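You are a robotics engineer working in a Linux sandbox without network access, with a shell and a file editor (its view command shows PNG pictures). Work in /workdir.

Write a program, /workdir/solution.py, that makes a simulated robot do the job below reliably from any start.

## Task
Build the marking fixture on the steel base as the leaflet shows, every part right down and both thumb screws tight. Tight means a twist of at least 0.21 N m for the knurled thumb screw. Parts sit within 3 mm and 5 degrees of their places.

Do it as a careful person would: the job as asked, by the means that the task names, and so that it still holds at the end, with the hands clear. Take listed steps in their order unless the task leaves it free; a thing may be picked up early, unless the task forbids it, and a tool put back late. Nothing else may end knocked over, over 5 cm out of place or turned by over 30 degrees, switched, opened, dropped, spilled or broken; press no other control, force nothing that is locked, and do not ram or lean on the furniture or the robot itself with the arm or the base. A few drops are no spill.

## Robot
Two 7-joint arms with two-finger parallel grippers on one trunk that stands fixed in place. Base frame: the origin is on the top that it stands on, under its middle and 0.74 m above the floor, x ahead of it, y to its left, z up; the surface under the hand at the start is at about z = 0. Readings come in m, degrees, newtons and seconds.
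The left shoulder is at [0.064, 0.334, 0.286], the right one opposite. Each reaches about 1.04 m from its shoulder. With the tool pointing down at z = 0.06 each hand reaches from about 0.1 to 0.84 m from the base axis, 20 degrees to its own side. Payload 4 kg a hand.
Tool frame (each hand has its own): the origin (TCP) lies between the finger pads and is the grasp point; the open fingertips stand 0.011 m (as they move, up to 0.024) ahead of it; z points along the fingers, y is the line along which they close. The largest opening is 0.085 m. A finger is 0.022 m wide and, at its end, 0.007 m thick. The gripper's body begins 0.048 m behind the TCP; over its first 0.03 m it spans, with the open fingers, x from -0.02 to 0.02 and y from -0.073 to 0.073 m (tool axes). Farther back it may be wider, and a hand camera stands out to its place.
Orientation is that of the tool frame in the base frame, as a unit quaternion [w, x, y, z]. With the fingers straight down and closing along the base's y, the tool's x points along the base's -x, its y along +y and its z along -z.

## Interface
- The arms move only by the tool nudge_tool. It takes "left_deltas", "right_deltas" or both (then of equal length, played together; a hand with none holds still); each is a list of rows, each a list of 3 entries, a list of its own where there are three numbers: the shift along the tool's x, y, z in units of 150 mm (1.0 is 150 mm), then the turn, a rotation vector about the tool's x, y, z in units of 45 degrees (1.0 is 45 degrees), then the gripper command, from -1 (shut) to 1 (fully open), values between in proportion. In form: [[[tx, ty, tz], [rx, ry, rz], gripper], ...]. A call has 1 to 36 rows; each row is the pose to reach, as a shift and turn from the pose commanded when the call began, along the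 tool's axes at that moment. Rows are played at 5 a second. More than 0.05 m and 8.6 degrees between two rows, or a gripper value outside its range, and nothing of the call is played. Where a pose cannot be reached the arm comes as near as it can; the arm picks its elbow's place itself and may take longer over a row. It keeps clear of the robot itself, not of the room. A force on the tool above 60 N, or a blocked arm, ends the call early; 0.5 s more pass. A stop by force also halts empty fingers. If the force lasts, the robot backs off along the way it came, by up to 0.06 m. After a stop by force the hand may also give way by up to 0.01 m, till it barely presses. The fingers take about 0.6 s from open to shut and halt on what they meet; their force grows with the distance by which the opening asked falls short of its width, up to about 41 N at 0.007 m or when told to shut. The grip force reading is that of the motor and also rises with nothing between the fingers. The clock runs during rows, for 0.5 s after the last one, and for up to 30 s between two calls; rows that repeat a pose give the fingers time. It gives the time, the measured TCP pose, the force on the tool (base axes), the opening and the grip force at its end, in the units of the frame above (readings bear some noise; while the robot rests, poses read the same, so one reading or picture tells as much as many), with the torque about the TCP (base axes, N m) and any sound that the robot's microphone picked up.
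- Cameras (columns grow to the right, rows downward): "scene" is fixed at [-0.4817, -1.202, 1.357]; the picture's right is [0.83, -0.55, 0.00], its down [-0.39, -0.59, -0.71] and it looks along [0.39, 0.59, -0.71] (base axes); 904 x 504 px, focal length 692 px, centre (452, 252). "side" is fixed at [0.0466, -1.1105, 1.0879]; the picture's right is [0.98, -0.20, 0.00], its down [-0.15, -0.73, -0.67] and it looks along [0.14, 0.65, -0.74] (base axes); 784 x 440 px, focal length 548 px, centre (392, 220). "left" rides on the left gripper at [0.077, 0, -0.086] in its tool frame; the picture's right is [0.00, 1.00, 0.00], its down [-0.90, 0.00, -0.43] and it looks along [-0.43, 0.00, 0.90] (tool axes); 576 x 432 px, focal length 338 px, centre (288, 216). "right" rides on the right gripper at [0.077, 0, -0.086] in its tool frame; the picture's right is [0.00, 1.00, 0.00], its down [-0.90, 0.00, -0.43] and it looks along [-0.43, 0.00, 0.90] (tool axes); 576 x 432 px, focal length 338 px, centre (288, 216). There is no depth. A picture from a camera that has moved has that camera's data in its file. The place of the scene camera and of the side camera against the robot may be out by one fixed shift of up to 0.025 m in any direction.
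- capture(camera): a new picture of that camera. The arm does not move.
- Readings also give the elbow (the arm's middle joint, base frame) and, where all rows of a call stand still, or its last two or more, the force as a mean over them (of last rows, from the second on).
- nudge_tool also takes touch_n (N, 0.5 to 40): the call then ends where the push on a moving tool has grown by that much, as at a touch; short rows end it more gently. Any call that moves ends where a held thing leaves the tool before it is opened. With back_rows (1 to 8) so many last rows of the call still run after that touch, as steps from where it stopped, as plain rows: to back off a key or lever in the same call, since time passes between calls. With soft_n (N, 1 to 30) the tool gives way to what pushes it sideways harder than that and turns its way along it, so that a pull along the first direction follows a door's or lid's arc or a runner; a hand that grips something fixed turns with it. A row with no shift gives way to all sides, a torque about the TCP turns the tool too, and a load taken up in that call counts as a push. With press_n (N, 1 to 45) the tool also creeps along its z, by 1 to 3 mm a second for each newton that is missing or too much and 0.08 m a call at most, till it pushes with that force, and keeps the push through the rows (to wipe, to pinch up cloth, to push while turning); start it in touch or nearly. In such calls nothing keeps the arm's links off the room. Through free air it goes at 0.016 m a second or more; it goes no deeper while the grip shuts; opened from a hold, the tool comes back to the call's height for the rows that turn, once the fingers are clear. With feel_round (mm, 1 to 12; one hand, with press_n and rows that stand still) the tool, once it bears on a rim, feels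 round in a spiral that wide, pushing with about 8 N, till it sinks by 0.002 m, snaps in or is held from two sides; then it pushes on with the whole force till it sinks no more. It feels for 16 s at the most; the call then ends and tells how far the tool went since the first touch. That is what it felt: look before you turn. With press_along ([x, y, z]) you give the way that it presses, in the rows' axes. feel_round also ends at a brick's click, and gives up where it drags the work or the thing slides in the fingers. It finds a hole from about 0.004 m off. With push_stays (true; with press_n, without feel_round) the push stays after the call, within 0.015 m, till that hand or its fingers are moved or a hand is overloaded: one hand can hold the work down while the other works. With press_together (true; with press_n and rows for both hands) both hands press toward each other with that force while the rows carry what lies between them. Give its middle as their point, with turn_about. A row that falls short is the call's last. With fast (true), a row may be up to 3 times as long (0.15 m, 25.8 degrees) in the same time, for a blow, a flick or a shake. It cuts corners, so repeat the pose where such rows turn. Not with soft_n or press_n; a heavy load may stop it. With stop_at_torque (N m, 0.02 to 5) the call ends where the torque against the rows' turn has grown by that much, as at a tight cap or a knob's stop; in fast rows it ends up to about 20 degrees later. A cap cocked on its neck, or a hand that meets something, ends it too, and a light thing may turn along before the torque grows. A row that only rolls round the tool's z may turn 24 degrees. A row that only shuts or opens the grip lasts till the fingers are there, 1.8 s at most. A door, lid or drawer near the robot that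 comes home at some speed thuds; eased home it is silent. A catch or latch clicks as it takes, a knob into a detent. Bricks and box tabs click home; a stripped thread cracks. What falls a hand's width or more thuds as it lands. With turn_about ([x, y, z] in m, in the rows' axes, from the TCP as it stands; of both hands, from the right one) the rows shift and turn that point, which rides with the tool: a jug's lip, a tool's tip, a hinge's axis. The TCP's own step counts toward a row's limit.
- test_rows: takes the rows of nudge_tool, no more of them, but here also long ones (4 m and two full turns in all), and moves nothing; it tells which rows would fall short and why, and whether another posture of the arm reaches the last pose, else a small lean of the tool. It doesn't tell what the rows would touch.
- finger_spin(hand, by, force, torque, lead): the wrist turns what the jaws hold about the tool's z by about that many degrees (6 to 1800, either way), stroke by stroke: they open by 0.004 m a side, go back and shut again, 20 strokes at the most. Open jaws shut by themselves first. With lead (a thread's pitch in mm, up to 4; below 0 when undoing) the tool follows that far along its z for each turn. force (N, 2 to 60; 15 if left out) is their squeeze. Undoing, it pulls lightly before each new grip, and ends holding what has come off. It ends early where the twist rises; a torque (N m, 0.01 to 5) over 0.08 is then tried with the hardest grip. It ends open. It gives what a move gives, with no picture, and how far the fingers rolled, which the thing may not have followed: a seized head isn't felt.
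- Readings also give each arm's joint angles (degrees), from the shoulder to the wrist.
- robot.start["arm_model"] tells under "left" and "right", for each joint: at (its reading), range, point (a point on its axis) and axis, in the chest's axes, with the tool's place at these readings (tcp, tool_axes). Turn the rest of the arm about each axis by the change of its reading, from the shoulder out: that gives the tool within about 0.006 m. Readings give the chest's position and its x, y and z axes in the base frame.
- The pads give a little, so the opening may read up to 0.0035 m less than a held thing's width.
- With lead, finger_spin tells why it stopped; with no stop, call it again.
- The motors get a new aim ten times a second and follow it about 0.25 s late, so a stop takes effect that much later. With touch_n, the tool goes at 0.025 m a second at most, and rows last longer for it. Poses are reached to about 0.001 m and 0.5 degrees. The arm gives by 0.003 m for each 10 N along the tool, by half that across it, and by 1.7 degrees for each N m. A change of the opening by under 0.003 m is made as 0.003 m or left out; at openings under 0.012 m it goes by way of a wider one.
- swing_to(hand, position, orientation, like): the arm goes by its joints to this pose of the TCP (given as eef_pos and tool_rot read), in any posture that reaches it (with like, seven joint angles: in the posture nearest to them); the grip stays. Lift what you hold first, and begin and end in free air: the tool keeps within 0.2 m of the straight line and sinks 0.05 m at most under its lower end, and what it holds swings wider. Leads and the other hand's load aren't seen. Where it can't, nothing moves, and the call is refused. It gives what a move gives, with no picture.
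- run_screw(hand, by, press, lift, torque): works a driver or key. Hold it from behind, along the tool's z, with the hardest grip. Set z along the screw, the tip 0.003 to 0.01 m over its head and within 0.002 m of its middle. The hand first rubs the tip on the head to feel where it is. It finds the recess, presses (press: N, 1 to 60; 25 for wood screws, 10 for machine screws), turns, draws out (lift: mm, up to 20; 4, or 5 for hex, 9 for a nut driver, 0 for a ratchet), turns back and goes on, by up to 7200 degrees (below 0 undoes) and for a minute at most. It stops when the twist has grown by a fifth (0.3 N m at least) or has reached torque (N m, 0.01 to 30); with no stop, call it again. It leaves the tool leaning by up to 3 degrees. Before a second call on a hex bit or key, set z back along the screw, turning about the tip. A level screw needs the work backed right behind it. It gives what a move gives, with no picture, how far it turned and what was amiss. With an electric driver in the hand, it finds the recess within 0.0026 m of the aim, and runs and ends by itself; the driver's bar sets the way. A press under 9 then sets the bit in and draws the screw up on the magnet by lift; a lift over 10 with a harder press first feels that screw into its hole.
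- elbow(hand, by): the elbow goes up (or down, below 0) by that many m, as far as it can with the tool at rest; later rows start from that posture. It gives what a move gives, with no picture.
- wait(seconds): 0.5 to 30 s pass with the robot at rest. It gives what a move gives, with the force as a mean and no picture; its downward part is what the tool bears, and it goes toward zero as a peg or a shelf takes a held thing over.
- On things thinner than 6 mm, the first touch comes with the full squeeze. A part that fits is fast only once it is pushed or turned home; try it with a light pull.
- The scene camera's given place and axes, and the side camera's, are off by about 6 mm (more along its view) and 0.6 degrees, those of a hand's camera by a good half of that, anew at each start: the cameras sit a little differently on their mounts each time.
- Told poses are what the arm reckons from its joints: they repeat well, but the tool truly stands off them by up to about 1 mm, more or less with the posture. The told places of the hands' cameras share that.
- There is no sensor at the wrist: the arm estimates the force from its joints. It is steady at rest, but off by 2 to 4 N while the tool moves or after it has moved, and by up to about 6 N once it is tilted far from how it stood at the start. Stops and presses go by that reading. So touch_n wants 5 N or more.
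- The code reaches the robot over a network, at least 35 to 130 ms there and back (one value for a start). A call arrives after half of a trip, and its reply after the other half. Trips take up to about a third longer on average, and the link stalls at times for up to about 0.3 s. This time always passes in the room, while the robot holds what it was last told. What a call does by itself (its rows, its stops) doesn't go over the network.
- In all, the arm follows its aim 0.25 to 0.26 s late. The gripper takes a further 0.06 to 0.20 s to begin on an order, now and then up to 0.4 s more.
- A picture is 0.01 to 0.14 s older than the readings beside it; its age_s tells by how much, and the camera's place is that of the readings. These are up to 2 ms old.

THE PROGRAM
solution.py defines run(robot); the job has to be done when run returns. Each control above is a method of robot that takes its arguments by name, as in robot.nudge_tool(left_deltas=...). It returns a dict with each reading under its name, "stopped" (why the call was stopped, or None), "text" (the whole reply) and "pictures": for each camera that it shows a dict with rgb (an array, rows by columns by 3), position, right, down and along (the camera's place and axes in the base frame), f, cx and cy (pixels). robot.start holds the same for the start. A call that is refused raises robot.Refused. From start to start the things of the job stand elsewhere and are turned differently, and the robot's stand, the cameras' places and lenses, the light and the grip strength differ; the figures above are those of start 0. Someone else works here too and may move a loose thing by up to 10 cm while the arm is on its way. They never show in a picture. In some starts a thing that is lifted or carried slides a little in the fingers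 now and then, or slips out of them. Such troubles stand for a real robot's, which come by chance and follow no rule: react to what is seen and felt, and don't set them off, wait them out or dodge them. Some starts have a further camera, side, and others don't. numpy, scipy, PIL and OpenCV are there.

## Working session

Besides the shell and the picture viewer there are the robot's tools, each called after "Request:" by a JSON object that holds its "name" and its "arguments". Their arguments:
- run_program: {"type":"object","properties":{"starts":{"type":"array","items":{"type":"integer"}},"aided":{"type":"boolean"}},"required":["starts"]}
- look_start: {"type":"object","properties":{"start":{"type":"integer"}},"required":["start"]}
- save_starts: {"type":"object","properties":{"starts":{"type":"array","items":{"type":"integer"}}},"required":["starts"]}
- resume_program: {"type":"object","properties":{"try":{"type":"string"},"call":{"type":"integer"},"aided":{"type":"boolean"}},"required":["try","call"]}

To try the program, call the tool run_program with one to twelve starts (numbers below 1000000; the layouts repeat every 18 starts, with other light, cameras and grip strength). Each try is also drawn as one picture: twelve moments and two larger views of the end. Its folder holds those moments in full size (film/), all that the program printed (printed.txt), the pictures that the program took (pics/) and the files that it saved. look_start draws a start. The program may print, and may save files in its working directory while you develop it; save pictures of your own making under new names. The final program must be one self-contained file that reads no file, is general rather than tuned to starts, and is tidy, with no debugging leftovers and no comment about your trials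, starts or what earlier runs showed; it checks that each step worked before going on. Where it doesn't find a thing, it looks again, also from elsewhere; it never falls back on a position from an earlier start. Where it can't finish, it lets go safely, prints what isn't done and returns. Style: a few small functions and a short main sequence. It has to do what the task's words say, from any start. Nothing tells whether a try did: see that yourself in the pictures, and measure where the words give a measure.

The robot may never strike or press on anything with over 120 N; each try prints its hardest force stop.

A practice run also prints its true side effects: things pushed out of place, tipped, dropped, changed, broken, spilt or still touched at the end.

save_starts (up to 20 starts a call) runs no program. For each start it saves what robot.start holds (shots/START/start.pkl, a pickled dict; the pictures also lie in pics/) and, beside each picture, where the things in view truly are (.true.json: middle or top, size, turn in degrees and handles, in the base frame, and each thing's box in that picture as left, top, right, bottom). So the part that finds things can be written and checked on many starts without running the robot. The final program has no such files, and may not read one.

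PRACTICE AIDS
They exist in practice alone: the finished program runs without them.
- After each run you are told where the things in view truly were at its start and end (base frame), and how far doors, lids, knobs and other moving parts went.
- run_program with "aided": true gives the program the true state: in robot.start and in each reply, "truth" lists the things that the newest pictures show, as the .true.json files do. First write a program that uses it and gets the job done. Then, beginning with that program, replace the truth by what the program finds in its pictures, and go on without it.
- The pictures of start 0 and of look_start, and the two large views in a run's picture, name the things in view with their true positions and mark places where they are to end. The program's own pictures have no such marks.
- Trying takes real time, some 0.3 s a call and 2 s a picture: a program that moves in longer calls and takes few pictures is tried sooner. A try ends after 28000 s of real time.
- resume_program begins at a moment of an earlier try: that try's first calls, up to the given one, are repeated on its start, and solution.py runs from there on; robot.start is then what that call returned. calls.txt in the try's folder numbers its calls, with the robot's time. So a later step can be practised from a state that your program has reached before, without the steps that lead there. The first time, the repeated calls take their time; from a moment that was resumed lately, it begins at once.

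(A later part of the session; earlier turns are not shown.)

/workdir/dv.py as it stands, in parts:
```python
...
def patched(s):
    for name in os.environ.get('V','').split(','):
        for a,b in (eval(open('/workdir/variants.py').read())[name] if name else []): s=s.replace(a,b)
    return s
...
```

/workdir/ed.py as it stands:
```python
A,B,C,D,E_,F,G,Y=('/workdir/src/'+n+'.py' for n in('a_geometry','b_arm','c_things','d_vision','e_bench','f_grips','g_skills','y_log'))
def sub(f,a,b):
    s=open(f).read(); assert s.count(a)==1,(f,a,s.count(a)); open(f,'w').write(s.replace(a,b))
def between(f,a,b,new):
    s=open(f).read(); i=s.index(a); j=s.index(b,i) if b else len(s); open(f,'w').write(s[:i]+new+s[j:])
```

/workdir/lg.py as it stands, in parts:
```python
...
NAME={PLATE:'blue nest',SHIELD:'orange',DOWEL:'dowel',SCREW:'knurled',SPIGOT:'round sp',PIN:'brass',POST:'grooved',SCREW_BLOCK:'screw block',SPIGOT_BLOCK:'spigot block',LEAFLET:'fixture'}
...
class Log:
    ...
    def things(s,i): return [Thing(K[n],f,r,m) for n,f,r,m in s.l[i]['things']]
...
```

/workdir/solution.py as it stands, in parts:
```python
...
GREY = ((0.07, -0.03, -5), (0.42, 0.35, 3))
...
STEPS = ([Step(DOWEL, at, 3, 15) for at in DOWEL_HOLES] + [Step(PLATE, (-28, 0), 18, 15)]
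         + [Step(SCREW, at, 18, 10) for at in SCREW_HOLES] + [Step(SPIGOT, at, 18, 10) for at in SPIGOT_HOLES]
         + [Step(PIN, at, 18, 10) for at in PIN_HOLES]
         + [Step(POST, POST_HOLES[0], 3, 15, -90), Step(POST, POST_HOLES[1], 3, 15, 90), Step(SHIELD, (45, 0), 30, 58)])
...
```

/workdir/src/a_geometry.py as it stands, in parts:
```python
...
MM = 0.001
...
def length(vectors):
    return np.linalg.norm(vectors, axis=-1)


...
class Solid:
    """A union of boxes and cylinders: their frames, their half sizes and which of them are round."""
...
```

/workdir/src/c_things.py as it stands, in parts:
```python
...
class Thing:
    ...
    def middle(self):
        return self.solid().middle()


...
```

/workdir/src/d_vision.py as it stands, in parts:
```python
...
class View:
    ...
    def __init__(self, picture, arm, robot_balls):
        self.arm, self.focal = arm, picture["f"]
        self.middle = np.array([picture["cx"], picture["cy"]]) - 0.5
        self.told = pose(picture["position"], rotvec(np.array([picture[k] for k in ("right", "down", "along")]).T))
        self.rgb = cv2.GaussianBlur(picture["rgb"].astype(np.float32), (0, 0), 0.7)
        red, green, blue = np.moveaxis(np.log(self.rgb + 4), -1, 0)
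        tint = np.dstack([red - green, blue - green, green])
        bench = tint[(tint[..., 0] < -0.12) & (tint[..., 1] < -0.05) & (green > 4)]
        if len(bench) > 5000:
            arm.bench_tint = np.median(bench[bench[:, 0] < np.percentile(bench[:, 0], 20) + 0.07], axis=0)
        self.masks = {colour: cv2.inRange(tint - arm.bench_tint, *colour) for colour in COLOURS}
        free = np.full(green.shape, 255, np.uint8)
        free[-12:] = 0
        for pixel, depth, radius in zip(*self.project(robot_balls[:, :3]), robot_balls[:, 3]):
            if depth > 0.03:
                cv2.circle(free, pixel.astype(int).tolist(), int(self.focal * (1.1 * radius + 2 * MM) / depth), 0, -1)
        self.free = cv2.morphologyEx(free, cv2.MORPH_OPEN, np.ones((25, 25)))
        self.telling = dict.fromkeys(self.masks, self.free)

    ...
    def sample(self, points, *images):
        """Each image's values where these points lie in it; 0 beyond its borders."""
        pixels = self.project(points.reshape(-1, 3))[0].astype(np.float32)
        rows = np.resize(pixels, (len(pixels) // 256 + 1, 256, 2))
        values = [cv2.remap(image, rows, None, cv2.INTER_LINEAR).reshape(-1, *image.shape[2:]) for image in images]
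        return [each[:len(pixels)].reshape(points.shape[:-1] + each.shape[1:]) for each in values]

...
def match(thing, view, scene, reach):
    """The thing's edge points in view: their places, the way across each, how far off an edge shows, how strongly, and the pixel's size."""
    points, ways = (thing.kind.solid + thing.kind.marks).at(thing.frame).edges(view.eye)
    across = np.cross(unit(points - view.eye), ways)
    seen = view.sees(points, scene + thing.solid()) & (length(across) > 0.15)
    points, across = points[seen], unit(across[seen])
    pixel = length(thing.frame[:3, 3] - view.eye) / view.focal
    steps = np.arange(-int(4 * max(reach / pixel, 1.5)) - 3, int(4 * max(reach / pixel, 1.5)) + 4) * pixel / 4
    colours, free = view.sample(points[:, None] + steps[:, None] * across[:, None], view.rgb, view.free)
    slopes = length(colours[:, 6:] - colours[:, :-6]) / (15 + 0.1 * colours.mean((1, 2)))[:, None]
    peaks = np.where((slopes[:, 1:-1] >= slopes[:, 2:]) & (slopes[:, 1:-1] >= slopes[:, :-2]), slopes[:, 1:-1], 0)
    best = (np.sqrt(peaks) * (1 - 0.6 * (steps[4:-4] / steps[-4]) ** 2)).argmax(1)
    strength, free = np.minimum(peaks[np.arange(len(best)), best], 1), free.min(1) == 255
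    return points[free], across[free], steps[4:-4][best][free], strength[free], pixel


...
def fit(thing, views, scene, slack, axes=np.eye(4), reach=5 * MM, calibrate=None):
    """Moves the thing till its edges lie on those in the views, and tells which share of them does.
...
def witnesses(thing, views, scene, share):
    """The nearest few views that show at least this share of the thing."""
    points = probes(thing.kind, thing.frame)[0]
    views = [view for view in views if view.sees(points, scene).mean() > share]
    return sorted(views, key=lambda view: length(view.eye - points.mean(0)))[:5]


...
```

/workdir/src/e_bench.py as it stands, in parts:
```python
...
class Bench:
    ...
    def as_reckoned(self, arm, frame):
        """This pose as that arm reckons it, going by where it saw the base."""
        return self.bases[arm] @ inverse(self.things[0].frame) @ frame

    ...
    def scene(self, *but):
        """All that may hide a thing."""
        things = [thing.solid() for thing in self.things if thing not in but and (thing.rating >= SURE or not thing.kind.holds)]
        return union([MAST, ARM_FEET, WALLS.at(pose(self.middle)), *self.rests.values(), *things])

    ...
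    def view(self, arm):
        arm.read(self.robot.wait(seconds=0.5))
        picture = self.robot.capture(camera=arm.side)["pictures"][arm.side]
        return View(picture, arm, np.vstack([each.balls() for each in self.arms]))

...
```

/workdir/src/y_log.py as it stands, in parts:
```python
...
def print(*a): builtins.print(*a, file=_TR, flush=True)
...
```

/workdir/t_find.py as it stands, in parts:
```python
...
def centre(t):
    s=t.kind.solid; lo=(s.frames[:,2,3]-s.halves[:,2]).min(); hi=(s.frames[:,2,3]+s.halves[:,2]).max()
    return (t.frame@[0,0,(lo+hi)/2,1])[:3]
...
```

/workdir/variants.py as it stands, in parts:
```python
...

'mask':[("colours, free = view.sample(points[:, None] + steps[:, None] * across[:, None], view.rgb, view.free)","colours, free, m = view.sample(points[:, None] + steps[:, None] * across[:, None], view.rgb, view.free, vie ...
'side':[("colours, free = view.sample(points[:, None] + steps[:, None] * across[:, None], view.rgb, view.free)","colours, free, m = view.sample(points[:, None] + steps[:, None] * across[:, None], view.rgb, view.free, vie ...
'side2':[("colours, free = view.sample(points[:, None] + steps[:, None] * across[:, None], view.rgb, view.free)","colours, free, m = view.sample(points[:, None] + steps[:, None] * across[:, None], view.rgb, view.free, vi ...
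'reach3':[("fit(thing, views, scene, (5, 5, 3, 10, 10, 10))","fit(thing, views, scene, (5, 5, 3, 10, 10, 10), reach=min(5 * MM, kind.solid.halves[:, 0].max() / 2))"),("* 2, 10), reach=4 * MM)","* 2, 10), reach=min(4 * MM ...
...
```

View /workdir/v/t.png

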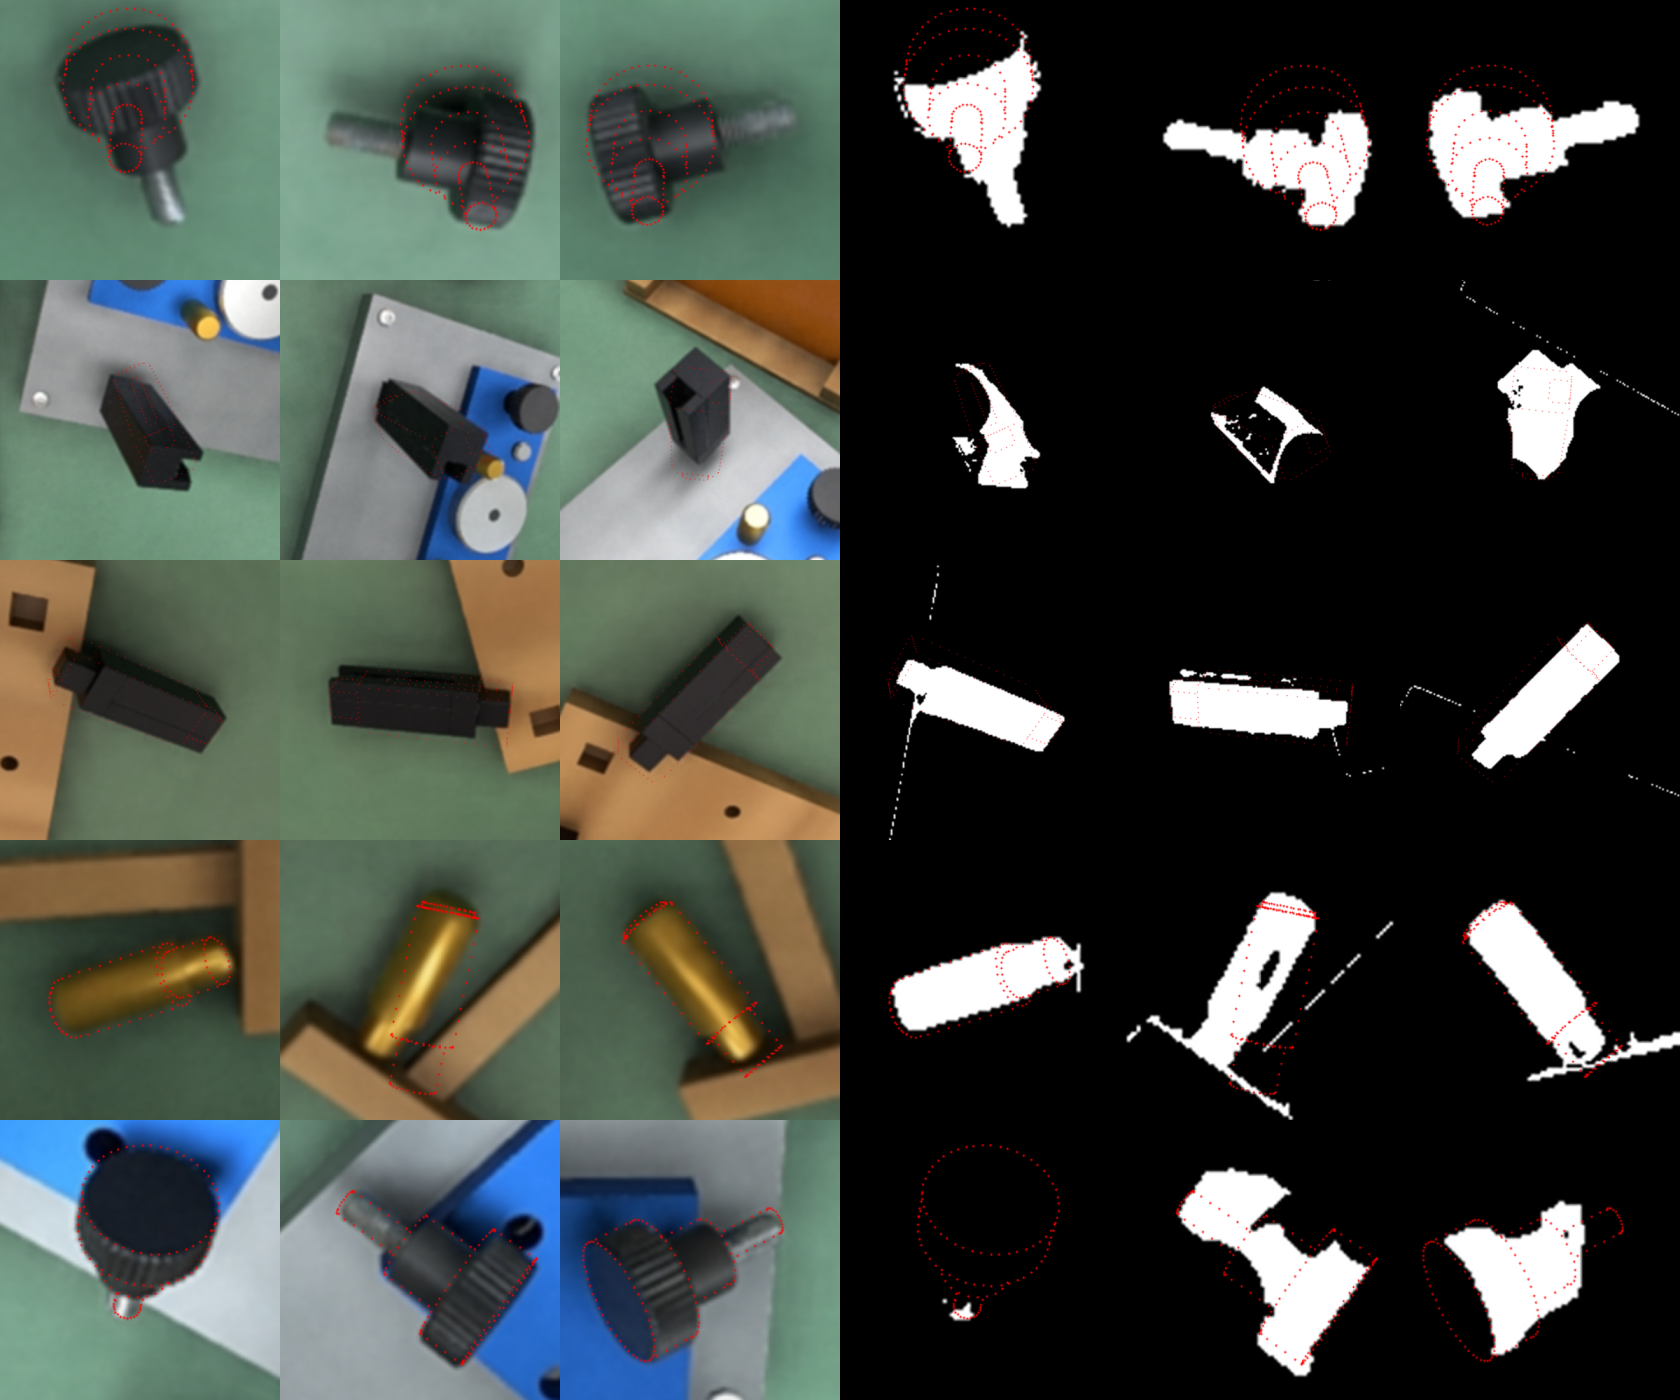

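```bash
cd /workdir && python - <<'EOF'
from ed import *
between(D,"        bench = tint[(tint[..., 0]","        free = np.full",'''        is_bench = (tint[..., 0] < -0.12) & (tint[..., 1] < -0.05) & (green > 3.7)
        bench = tint[is_bench & (green > 4)]
        if len(bench) > 5000:
            arm.bench_tint = np.median(bench[bench[:, 0] < np.percentile(bench[:, 0], 20) + 0.07], axis=0)
        tint -= arm.bench_tint
        sheen = cv2.blur(np.dstack([tint[..., :2], np.ones_like(green)]) * is_bench[..., None], (81, 81))
        tint[..., :2] -= sheen[..., :2] / (sheen[..., 2:] + 0.05)
        self.masks = {colour: cv2.inRange(tint, *colour) for colour in COLOURS}
''')
sub(D,"""    colours, free = view.sample(points[:, None] + steps[:, None] * across[:, None], view.rgb, view.free)
    slopes = length(colours[:, 6:] - colours[:, :-6]) / (15 + 0.1 * colours.mean((1, 2)))[:, None]
""","""    rgb, mask, free = view.sample(points[:, None] + steps[:, None] * across[:, None], view.rgb, view.masks[thing.kind.colour], view.free)
    colours = np.dstack([rgb, 0.1 * mask])
    slopes = length(colours[:, 6:] - colours[:, :-6]) / (15 + 0.1 * colours.mean((1, 2)))[:, None]
""")
sub(D,"""    peaks = np.where((slopes[:, 1:-1] >= slopes[:, 2:]) & (slopes[:, 1:-1] >= slopes[:, :-2]), slopes[:, 1:-1], 0)""","""    peaks = np.minimum(slopes[:, 1:-1], 1) * (slopes[:, 1:-1] >= np.maximum(slopes[:, 2:], slopes[:, :-2]))""")
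sub(D,"np.minimum(peaks[np.arange(len(best)), best], 1), free","peaks[np.arange(len(best)), best], free")
open('variants.py','w').write('''{
'dark':[("        free = np.full(green","        self.masks[GREY] |= cv2.inRange(tint[..., 2], -9, DK)\\n        free = np.full(green")],
'd12':[("DK","-1.2")],'d09':[("DK","-0.9")],
'nomask':[("0.1 * mask","0.0 * mask")],
}''')
EOF
cat > t_seat.py <<'EOF'
from t_close import *
import multiprocessing as mp
def go(run):
    L=Log(run); out=[]; idx=[i for i,x in enumerate(L.l) if 'is_seated' in x['tag'] and 'tighten' not in x['tag']]
    gs=[]
    for i in idx:
        if gs and gs[-1][-1]==i-1: gs[-1].append(i)
        else: gs.append([i])
    for g in gs:
        if len(g)<2 or (g[-1]>=len(L.files) and not glob.glob(L.dir+f'/view{g[-1]}.png')): continue
        b=L.bench(g[0]); views=[L.view(i) for i in g[:2]]; n=sum(t.mounted for t in b.things)-1; arm=views[0].arm
        truth=[y for y in L.l[g[1]]['truth'] if 'centre' in y]
        for k,step in enumerate(STEPS):
            if k==n or (k>n and step.kind is STEPS[n].kind) or (k==n+1):
                seat=step.seat(b.things[0].frame); t=Thing(step.kind,b.as_reckoned(arm,seat))
                if len(witnesses(t,views,Solid(),0.9))<2: continue
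                there=[y for y in truth if y['name'].startswith(NAME[step.kind]) and length(y['centre']-centre(t))<0.005]
                loose=[x for x in b.things if not x.mounted and x.kind is step.kind and length(x.middle()-t.middle())<0.06]
                s=fit(t,views,b.scene(*loose),(1.5,1.5,4,1,1,1),reach=4*MM)
                out.append((step.kind.name,bool(there),s,(t.frame-seat)[2,3]/MM,run,g[0]))
    return out
runs=[d.split('/')[-1] for d in sorted(glob.glob('/workdir/runs/*')) if d.split('/')[-1][:3] in sys.argv[1].split(',')]
with mp.Pool(2) as P: R=sum(P.map(go,runs,1),[])
for name in sorted({r[0] for r in R}):
    p=np.array([r[2:4] for r in R if r[0]==name and r[1]]); n=sorted([r[2] for r in R if r[0]==name and not r[1]])
    print(f'{name:13s} n{len(p)} lowest',np.sort(p[:,0])[:4].round(2),'median',np.median(p[:,0]).round(2),'dz',p[:,1].min().round(1),np.sort(p[:,1])[-3:].round(1),f'| empty n{len(n)}',np.round(n[-4:],2))
EOF
export OMP_NUM_THREADS=1; python t_seat.py 026,038,039; V=nomask python t_seat.py 026,038,039
```

```text
beam shield   n32 lowest [0.73 0.75 0.75 0.75] median 0.86 dz -5.2 [1.6 1.7 2.4] | empty n0 []
brass pin     n100 lowest [0.51 0.53 0.55 0.63] median 0.74 dz -3.2 [0.8 0.9 1.1] | empty n112 [0.39 0.4  0.41 0.41]
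dowel         n69 lowest [0.56 0.57 0.64 0.66] median 0.75 dz -1.4 [1.  1.2 1.2] | empty n6 [0.33 0.33 0.65 0.74]
grooved post  n65 lowest [0.6  0.68 0.7  0.71] median 0.83 dz -1.6 [1.7 1.7 2.6] | empty n2 [0.17 0.42]
nest plate    n34 lowest [0.72 0.79 0.81 0.82] median 0.92 dz -2.0 [0.4 1.  1.1] | empty n2 [0.15 0.22]
spigot        n102 lowest [0.53 0.55 0.59 0.6 ] median 0.78 dz -2.0 [1.3 1.3 1.3] | empty n86 [0.23 0.23 0.24 0.25]
thumb screw   n68 lowest [0.43 0.6  0.64 0.73] median 0.86 dz -2.0 [0.7 0.7 0.8] | empty n25 [0.29 0.33 0.34 0.35]
beam shield   n32 lowest [0.8  0.8  0.82 0.82] median 0.86 dz -5.0 [1.7 1.7 2.4] | empty n0 []
brass pin     n100 lowest [0.51 0.53 0.57 0.61] median 0.75 dz -1.8 [0.8 0.8 1. ] | empty n112 [0.39 0.4  0.41 0.41]
dowel         n69 lowest [0.57 0.57 0.64 0.66] median 0.76 dz -1.4 [1.  1.2 1.6] | empty n6 [0.32 0.34 0.65 0.72]
grooved post  n65 lowest [0.63 0.65 0.66 0.67] median 0.82 dz -1.4 [1.7 1.9 2.7] | empty n2 [0.17 0.32]
nest plate    n34 lowest [0.73 0.8  0.82 0.85] median 0.93 dz -1.6 [0.5 1.2 1.3] | empty n2 [0.15 0.2 ]
spigot        n102 lowest [0.53 0.56 0.62 0.63] median 0.79 dz -2.0 [1.3 1.3 1.4] | empty n86 [0.23 0.23 0.23 0.24]
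thumb screw   n68 lowest [0.36 0.55 0.64 0.7 ] median 0.85 dz -2.5 [0.7 0.8 0.9] | empty n25 [0.27 0.28 0.31 0.35]
```

```bash
cd /workdir && export OMP_NUM_THREADS=1; for v in dark,d12 dark,d09; do echo "V=$v"; V=$v python t_bench.py l x screw,post; done
```

```text
V=dark,d12
grooved post  n28 good23 r>=.55:23 >=.47:23 >=.4:23 wrong>=.47:0 ph>=.55:2 >=.47:3 mean0.615 err1.80 cpu3.5
    026_start56:170 [ 0.421 -0.497  0.018] t100 r0.00 None e99.0 dt99 ph0.56 [ 0.419 -0.511  0.015]
    039_start81:184 [ 0.427 -0.454  0.047] t36 r0.00 None e99.0 dt99 ph0.00
    039_start81:187 [ 0.427 -0.454  0.047] t36 r0.00 None e99.0 dt99 ph0.00
    039_start81:193 [ 0.427 -0.454  0.047] t36 r0.00 None e99.0 dt99 ph0.00
    039_start83:176 [ 0.423 -0.347  0.012] t90 r0.00 None e99.0 dt99 ph0.64 [ 0.428 -0.333  0.012]
thumb screw   n95 good94 r>=.55:94 >=.47:94 >=.4:94 wrong>=.47:0 ph>=.55:0 >=.47:1 mean0.739 err0.97 cpu1.9
    026_start58:97 [ 0.28  -0.204  0.037] t65 r0.00 None e99.0 dt99 ph0.48
V=dark,d09
grooved post  n28 good23 r>=.55:23 >=.47:23 >=.4:23 wrong>=.47:0 ph>=.55:0 >=.47:2 mean0.617 err1.78 cpu3.8
    026_start56:170 [ 0.421 -0.497  0.018] t100 r0.00 None e99.0 dt99 ph0.54
    026_start56:173 [ 0.421 -0.497  0.018] t100 r0.00 None e99.0 dt99 ph0.44
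    039_start81:184 [ 0.427 -0.454  0.047] t36 r0.00 None e99.0 dt99 ph0.36
    039_start81:187 [ 0.427 -0.454  0.047] t36 r0.00 None e99.0 dt99 ph0.00
    039_start81:193 [ 0.427 -0.454  0.047] t36 r0.00 None e99.0 dt99 ph0.00
thumb screw   n95 good92 r>=.55:91 >=.47:92 >=.4:92 wrong>=.47:0 ph>=.55:2 >=.47:2 mean0.728 err1.09 cpu1.8
    026_start55:57 [ 0.581 -0.425  0.014] t90 r0.00 None e99.0 dt99 ph0.63 [ 0.582 -0.436  0.02 ]
    026_start58:97 [ 0.28  -0.204  0.037] t65 r0.44 (0.45, 0.43, 0.0) e8.4 dt115 ph0.00
    038_start74:53 [ 0.561 -0.524  0.014] t90 r0.00 None e99.0 dt99 ph0.56 [ 0.561 -0.536  0.02 ]
```

```bash
cd /workdir && cat mk.sh && wc -l src/*.py && cat src/a_geometry.py src/b_arm.py
```

```text
#!/bin/sh
# mk.sh [final]
cd /workdir
if [ "$1" = final ]; then python mkfinal.py
else for f in src/[a-g]_*.py src/y_log.py $1; do cat $f; echo; done > solution.py; fi
python -c "import ast;ast.parse(open('solution.py').read())" && wc -l solution.py
  168 src/a_geometry.py
  227 src/b_arm.py
  121 src/c_things.py
  343 src/d_vision.py
  198 src/e_bench.py
  240 src/f_grips.py
  270 src/g_skills.py
   52 src/x_dev.py
   33 src/x_survey.py
  102 src/y_log.py
    2 src/z_drop.py
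 1756 total
"""Builds the marking fixture on the steel base, in the order of the leaflet.

The hand cameras find every thing by matching its known shape. Each part is taken with a grip that
leaves the hand room both where it lies and where it goes, felt into its place, and checked there.
Lengths are in metres (shapes in millimetres), angles in degrees, poses are 4 x 4 matrices.
"""
import collections
import functools
import itertools
from dataclasses import dataclass, field

import cv2
import numpy as np
from scipy.sparse.csgraph import dijkstra
from scipy.spatial.transform import Rotation

MM = 0.001
UP = np.array([0.0, 0.0, 1.0])
CHANCE = np.random.default_rng(0)
BOX_LINES = np.array([[np.roll((0, a, b), k), np.roll((1, 0, 0), k)] for k in range(3) for a in (1, -1) for b in (1, -1)])
RIM_LINES = np.array([[(np.cos(a), np.sin(a), z), (-0.13 * np.sin(a), 0.13 * np.cos(a), 0)]
                      for a in np.arange(24) * np.pi / 12 for z in (1, -1)])


class Trouble(Exception):
    """A step did not work."""


class Lost(Trouble):
    """A thing is nowhere to be seen."""


# ---------------------------------------------------------------- poses and solids

def pose(place=(0, 0, 0), rotvec=(0, 0, 0)):
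    frame = np.eye(4)
    frame[:3, :3] = Rotation.from_rotvec(rotvec, degrees=True).as_matrix()
    frame[:3, 3] = place
    return frame


def shift(x=0.0, y=0.0, z=0.0):
    return pose((x, y, z))


def turn(x=0.0, y=0.0, z=0.0):
    return pose(rotvec=(x, y, z))


def rotvec(frame):
    return Rotation.from_matrix(frame[..., :3, :3]).as_rotvec(degrees=True)


def apply(frame, points):
    return points @ np.swapaxes(frame[..., :3, :3], -1, -2) + frame[..., None, :3, 3]


def inverse(frame):
    return np.linalg.inv(frame)


def length(vectors):
    return np.linalg.norm(vectors, axis=-1)


def unit(vectors):
    return vectors / (length(vectors)[..., None] + 1e-12)


def tilt(frame):
    return np.degrees(np.arccos(np.clip(frame[2, 2], -1, 1)))


def turned_about(point, rotation):
    """The motion that turns a thing about this point."""
    return pose(point, rotation) @ pose(-np.asarray(point))


@dataclass
class Solid:
    """A union of boxes and cylinders: their frames, their half sizes and which of them are round."""
    frames: np.ndarray = field(default_factory=lambda: np.zeros((0, 4, 4)))
    halves: np.ndarray = field(default_factory=lambda: np.zeros((0, 3)))
    round: np.ndarray = field(default_factory=lambda: np.zeros(0, bool))

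    def __add__(self, other):
        return Solid(*(np.concatenate(pair) for pair in zip(vars(self).values(), vars(other).values())))

    def at(self, frame):
        return Solid(frame @ self.frames, self.halves, self.round)

    def grown(self, by):
        return Solid(self.frames, self.halves + by, self.round)

    def near(self, point, reach):
        """The pieces of the solid that may lie within reach of the point."""
        kept = length(self.frames[:, :3, 3] - point) - length(self.halves) < reach
        return Solid(self.frames[kept], self.halves[kept], self.round[kept])

    def middle(self):
        return np.average(self.frames[:, :3, 3], 0, self.halves.prod(1))

    def distance(self, points):
        """How far each point lies outside the solid (below 0: inside)."""
        nearest = np.full(points.shape[:-1], np.inf)
        for frame, half, is_round in zip(self.frames, self.halves, self.round):
            x, y, z = np.moveaxis(abs((points - frame[:3, 3]) @ frame[:3, :3]), -1, 0)
            over = np.array([np.hypot(x, y) - half[0], z - half[2]] if is_round else
                            [x - half[0], y - half[1], z - half[2]])
            outside = np.sqrt((np.maximum(over, 0) ** 2).sum(0))
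            nearest = np.minimum(nearest, outside + np.minimum(over.max(0), 0))
        return nearest

    def hides(self, eye, points, grow=-0.3 * MM):
        """Whether the solid stands between the eye and each point."""
        back, half = inverse(self.frames), self.halves[..., None] + grow
        start = apply(back, eye[None]).swapaxes(1, 2)
        way = back[:, :3, :3] @ (points - eye).T + 1e-12
        near, far = -start / way - half / abs(way), -start / way + half / abs(way)
        start, way, radius = start[self.round, :2], way[self.round, :2], half[self.round, 0]
        a, b = (way ** 2).sum(1), (way * start).sum(1)
        square = b * b - a * ((start ** 2).sum(1) - radius ** 2)
        root = np.sign(square) * np.sqrt(abs(square))
        near[self.round, :2], far[self.round, :2] = ((-b - root) / a)[:, None], ((-b + root) / a)[:, None]
        return (np.maximum(near.max(1), 0) < np.minimum(far.min(1), 1)).any(0)

    def lines(self, eye):
        """The solid's edges and outlines as seen from the eye: their middles, and the ways from there to their ends."""
        lines = []
        for frame, half, is_round in zip(self.frames, self.halves, self.round):
            unit_lines = BOX_LINES
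            if is_round:
                x, y, _ = (eye - frame[:3, 3]) @ frame[:3, :3]
                sides = np.arctan2(y, x) + np.arccos(min(1, half[0] / np.hypot(x, y))) * np.array([1, -1])
                unit_lines = np.vstack([RIM_LINES, [[(np.cos(a), np.sin(a), 0), UP] for a in sides]])
            unit_lines = unit_lines[(unit_lines[:, 0, half == 0] >= 0).all(1)]
            lines.append(unit_lines * half @ frame[:3, :3].T + [frame[:3, 3], (0, 0, 0)])
        return np.concatenate(lines).swapaxes(0, 1)

    def edges(self, eye=np.ones(3)):
        """Points along these lines, and the way that the line runs at each."""
        middles, ways = self.lines(eye)
        counts = np.minimum(np.ceil(length(ways) / (1.5 * MM)), 14).astype(int)
        which = np.repeat(np.arange(len(counts)), counts)
        shares = 1 - (2 * (np.cumsum(counts)[which] - np.arange(len(which))) - 1) / counts[which]
        return middles[which] + 0.9 * shares[:, None] * ways[which], unit(ways[which])

    def lowest(self):
        """The height of the solid's lowest point."""
        x, y, z = (abs(self.frames[:, 2, :3]) * self.halves).T
        return (self.frames[:, 2, 3] - z - np.where(self.round, np.hypot(x, y), x + y)).min()


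def box(x, y, z, is_round=False):
    """A box between these (low, high) limits, in millimetres."""
    low, high = np.array([x, y, z], float).T * MM
    return Solid(pose((low + high) / 2)[None], (high - low)[None] / 2, np.array([is_round]))


def rod(radius, low, high, x=0, y=0):
    """An upright cylinder, in millimetres."""
    return box((x - radius, x + radius), (y - radius, y + radius), (low, high), True)


def union(solids):
    return sum(solids, Solid())


# ---------------------------------------------------------------- the robot

OPEN = 0.085
DOWN = turn(y=180)
PARKED = np.array([0.0, -30, 0, 55, 0, 95, 0])
CAMERA = pose((0.077, 0, -0.0865), (-20.0, -20.0, 88.37))
MAST = (rod(47, 0, 58) + rod(36, 58, 85) + box((-120, 74), (-31, 31), (82, 108))
        + rod(20, 0, 800).at(pose((0, 0, 0.09), (0, -16, 0))))
ARM_FEET = union(rod(47, 0, 300, 60, y) + box((-5, 60), (y - 30, y + 30), (0, 130)) for y in (330, -330))


def fingertip(opening):
    """How far the fingertips stand ahead of the TCP at this opening."""
    return np.sqrt(0.0572 ** 2 - (opening / 2 - 0.005) ** 2) - 0.033


@functools.cache
def hand_balls(opening):
    """The hand as balls in the tool frame: rows of x, y, z and radius."""
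    side, tip = opening / 2 / MM, fingertip(opening) / MM
    finger = [(x, side + y, tip - z, 0) for x in (-11, -5.5, 0, 5.5, 11)
              for y, z in ((0, 0), (3.5, 0), (7, 0), (0, 7), (13, 7), (0, 14), (13, 14), (0, 22), (14, 22))]
    knuckle, joint = np.array([0, 58, -62 - 0.3 * side, 12]), np.array([0, side + 21, tip - 47, 12])
    links = [*np.linspace(joint, knuckle, 4), (0, side + 8, tip - 32, 7), (0, side + 7, tip - 47, 11),
             (0, side / 2 + 10, tip - 65, 12), (0, 12, -62, 13), (0, 32, -80, 13)]
    finger += [np.add(ball, (x, 0, 0, 0)) for ball in links for x in (-7, 7)]
    half = finger + [(62, 28, -160, 22), (-42, 6, -100, 17), (-42, 6, -115, 17)]
    body = [(82, 0, -102, 22), (55, 0, -118, 12), (62, 0, -160, 22)] + [(0, 0, -z, 41) for z in range(125, 260, 25)]
    return np.vstack([half, np.multiply(half, (1, -1, 1, 1)), body]) * MM


def clearance(balls, frames, solid):
    """The least gap between the solid and these balls, for each frame that they are put in."""
    return (solid.distance(apply(frames, balls[:, :3])) - balls[:, 3]).min(-1)


class Arm:
    """One arm: its kinematics, its readings and its commands."""

    def __init__(self, robot, side):
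        model, chest = robot.start["arm_model"][side], np.array(robot.start["chest position"])
        self.robot, self.side, self.sign, self.opening = robot, side, 1 if side == "left" else -1, OPEN
        self.known_angles, self.limits = np.array(model["at"]), np.array(model["range"])
        self.pivots, self.axes = np.array(model["point"]) + chest, unit(np.array(model["axis"]))
        self.known_tool = pose(model["tcp"] + chest, rotvec(np.array(model["tool_axes"]).T))
        self.mount_error, self.bench_tint, self.dead_ends = np.zeros(6), np.array([-0.265, -0.16, 4.9]), np.zeros((0, 7))
        self.read(robot.start)

    def read(self, reply):
        w, *xyz = reply[self.side + "_tool_rot"]
        self.tool = pose(reply[self.side + "_eef_pos"], Rotation.from_quat([*xyz, w]).as_rotvec(degrees=True))
        self.angles = np.array(reply[self.side + "_joint angles"])
        self.force = np.array(reply[self.side + "_contact_force"])
        self.width = reply[self.side + "_width"]
        return reply

    def chain(self, angles):
        """For rows of joint angles: the tool's poses, and each joint's place and axis."""
        frames, pivots, axes = np.tile(np.eye(4), (len(angles), 1, 1)), [], []
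        for pivot, axis, change in zip(self.pivots, self.axes, (angles - self.known_angles).T):
            pivots.append(frames[:, :3, :3] @ pivot + frames[:, :3, 3])
            axes.append(frames[:, :3, :3] @ axis)
            step = np.tile(np.eye(4), (len(angles), 1, 1))
            step[:, :3, :3] = Rotation.from_rotvec(change[:, None] * axis, degrees=True).as_matrix()
            step[:, :3, 3] = pivot - step[:, :3, :3] @ pivot
            frames = frames @ step
        return frames @ self.known_tool, np.stack(pivots, 1), np.stack(axes, 1)

    def solve(self, goals, angles, rounds=25):
        """Joint angles near the given ones that reach the goals, and whether they do within the limits."""
        for _ in range(rounds):
            tools, pivots, axes = self.chain(angles)
            miss = np.hstack([goals[:, :3, 3] - tools[:, :3, 3], 0.3 * np.radians(rotvec(goals @ inverse(tools)))])
            slope = np.concatenate([np.cross(axes, tools[:, None, :3, 3] - pivots), 0.3 * axes], 2)
            normal = slope.swapaxes(1, 2) @ slope + 1e-4 * np.eye(6)
            step = np.degrees(slope @ np.linalg.solve(normal, miss[..., None]))[..., 0]
            angles = angles + step / np.maximum(1, abs(step).max(1, keepdims=True) / 25)
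        return angles, length(miss) < MM

    def slack(self, angles):
        return np.minimum(angles - self.limits[:, 0], self.limits[:, 1] - angles).min(-1)

    def shun(self, angles):
        """Remembers a posture that turned out to be of no use."""
        self.dead_ends = np.vstack([self.dead_ends, angles])

    def postures(self, goals):
        """Several postures for each goal: which goal each is for, and its joint angles."""
        upright = self.chain(np.zeros((1, 7)))[2][0, :, 2]
        wrists = (goals @ shift(z=-0.31))[:, :3, 3] - self.pivots[0]
        seeds = [((heading - swivel) * upright[0], 25, swivel * upright[2], 100, 0, 55, 0)
                 for heading in np.degrees(np.arctan2(wrists[:, 1], wrists[:, 0])) for swivel in (-70, -35, 0, 35, 70)]
        which = np.repeat(np.arange(len(goals)), 5)
        angles, reached = self.solve(goals[which], np.reshape(seeds, (-1, 7)))
        angles = (angles + 180) % 360 - 180
        x, y, _ = self.chain(angles)[1][:, 3].T
        behind_mast = (x < -0.12) & (self.sign * y < 0.15)
        good = reached & (self.slack(angles) > 3) & ~behind_mast
        return which[good], angles[good]

    def links(self, angles):
        """The upper arm and forearm as balls (middles, radii) for rows of joint angles, and the tool's poses."""
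        tools, pivots, _ = self.chain(angles)
        runs = [np.linspace(pivots[:, a], pivots[:, b], n, axis=1) for a, b, n in ((1, 3, 8), (3, 5, 7), (5, 6, 4))]
        return np.concatenate(runs, 1), np.repeat([0.06, 0.05, 0.045], [8, 7, 4]), tools

    def balls(self):
        """The arm and its hand as they stand, as balls."""
        (middles,), radii, _ = self.links(self.angles[None])
        hand = hand_balls(self.width)
        return np.vstack([np.c_[middles, radii], np.c_[apply(self.tool, hand[:, :3]), hand[:, 3]]])

    def solid(self, angles):
        """The arm in this posture, as something to keep clear of."""
        (middles,), radii, (tool,) = self.links(angles[None])
        hand = box((-60, 102), (-78, 78), (-180, 25)).at(tool)
        return hand + union(rod(r, -r, r).at(pose(middle)) for middle, r in zip(middles, radii / MM))

    def gaps(self, angles, room, balls):
        """For rows of joint angles: the gap of the links and that of the hand, to the room and to the arm itself."""
        middles, radii, tools = self.links(angles)
        hand = apply(tools, balls[:, :3])
        links = (room.distance(middles) - radii).min(1)
        wrist = (ARM_FEET.distance(middles[:, 9:]) - radii[9:]).min(1)
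        own = (length(hand[:, ::3, None] - middles[:, None, :8]) - radii[:8] - balls[::3, None, 3]).min((1, 2))
        return np.minimum.reduce([links, wrist, own]), ((room + ARM_FEET).distance(hand) - balls[:, 3]).min(1)

    def play(self, goals, **options):
        """Plays these tool poses as rows."""
        steps = inverse(self.tool) @ np.array(goals)
        grip = float(np.clip(2 * self.opening / OPEN - 1, -1, 1))
        rows = [[(step[:3, 3] / 0.15).tolist(), (rotvec(step) / 45).tolist(), grip] for step in steps]
        try:
            return self.read(self.robot.nudge_tool(**{self.side + "_deltas": rows}, **options))
        except self.robot.Refused as refusal:
            raise Trouble(str(refusal))

    def line(self, goal, stride=0.03, **options):
        """Moves the tool straight to the goal."""
        step = inverse(self.tool) @ goal
        count = int(min(36, 1 + max(length(step[:3, 3]) / stride, length(rotvec(step)) / 7)))
        shares = np.arange(1, count + 1) / count
        return self.play([self.tool @ pose(step[:3, 3] * s, rotvec(step) * s) for s in shares], **options)

    def grip(self, opening):
        self.opening = opening
        self.play([self.tool] * 3)

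    def trace(self, angles):
        """Takes the tool by rows along the curve that it would follow to this posture, and tells whether it got there."""
        tools = self.chain(np.linspace(self.angles, angles, 400))[0]
        steps = inverse(tools[:-1]) @ tools[1:]
        progress = np.cumsum(np.maximum(length(steps[:, :3, 3]) / 0.03, length(rotvec(steps)) / 6)).astype(int)
        goals = tools[[*np.nonzero(np.diff(progress))[0] + 1, -1]]
        for first in range(0, len(goals), 12):
            self.play(goals[first:first + 12])
            if length((self.tool - goals[first:first + 12][-1])[:3, 3]) > 0.01:
                return False
        return True

    def swing(self, angles, may_split=True):
        """Goes by the joints to this posture, by halves or by rows if need be, and tells whether it got there."""
        goal = self.chain(angles[None])[0][0]
        *xyz, w = Rotation.from_matrix(goal[:3, :3]).as_quat().tolist()
        try:
            reply = self.read(self.robot.swing_to(hand=self.side, position=goal[:3, 3].tolist(),
                                                  orientation=[w, *xyz], like=angles.tolist()))
        except self.robot.Refused:
            print("   REFUSED", may_split, self.angles.round(), angles.round())  # DEV
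            halves = ((self.angles + angles) / 2, angles)
            return all(self.swing(half, False) for half in halves) if may_split else self.trace(angles)
        if abs(self.angles - angles).max() > 30: print("   POSTURE", self.angles.round(), angles.round())  # DEV
        if reply["stopped"]:
            raise Trouble(reply["stopped"])
        return True


def route(arm, start, goal, room, balls):
    """Postures that take the arm from one posture to another with room to spare, or None."""
    def gaps(angles):
        return np.minimum(*arm.gaps(angles, room, balls))

    @functools.cache
    def is_clear(first, last):
        count = 2 + int(abs(stops[last] - stops[first]).max() / 3)
        return gaps(np.linspace(stops[first], stops[last], count)).min() > wanted

    ends = np.array([start, goal])
    wanted = min(0.02, gaps(ends).min() - 3 * MM)
    raised = [arm.solve(shift(z=height) @ arm.chain(ends)[0], ends)[0] for height in (0.07, 0.18)]
    spread = np.linspace(0.2, 1.5, 150)[:, None] * (25, 15, 25, 15, 25, 20, 30) * CHANCE.normal(size=(150, 7))
    upright = [ends * (1, share, 1, 1, 1, 1, 1) for share in (0.6, 0.3, 0)] + [ends * (1, 0, 1, 0, 1, 0, 1) + PARKED * (0, 0, 0, 1, 0, 1, 0)]
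    stops = np.vstack([*raised, *upright, CHANCE.permutation(np.linspace(*raised[1], 150)) + spread])
    stops = np.vstack([ends, stops[(arm.slack(stops) > 4) & (gaps(stops) > wanted)]])
    costs = length(stops[:, None] - stops) + 20
    for _ in range(250):
        path, onward = [0], dijkstra(costs, indices=1, return_predecessors=True)[1]
        while onward[path[-1]] >= 0:
            path.append(onward[path[-1]])
        blocked = next((leg for leg in zip(path, path[1:]) if not is_clear(*leg)), None)
        if blocked is None:
            return stops[path[1:]] if path[1:] else None
        costs[blocked] = costs[blocked[::-1]] = np.inf
    return None


def travel(arm, postures, room, balls, least):
    """Takes the arm to the handiest one of these postures that it finds a way to, and tells whether it did."""
    if not len(postures):
        return False
    gaps = np.minimum(*arm.gaps(postures, room, balls))
    costs = length(postures - arm.angles) + 2 * abs(postures[:, 2]) + 4000 * np.maximum(0.05 - gaps, 0)
    for index in [i for i in np.argsort(costs) if gaps[i] > least][:4]:
        path = route(arm, arm.angles, postures[index], room, balls)
        if path is not None and all(arm.swing(posture) for posture in path):
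            return True
    if len(postures) == 1: print("   NOWAY", gaps, arm.angles.round(), postures.round())  # DEV
    return False


def aims(eye, target):
    """Tool poses that put the hand's camera at the eye, looking at the target."""
    along = unit(np.subtract(target, eye))
    lean = unit(np.cross(-UP, along)) * np.degrees(np.arccos(-along[2]))
    return np.array([pose(eye, lean) @ DOWN @ turn(z=roll) @ inverse(CAMERA) for roll in range(0, 360, 15)])
```

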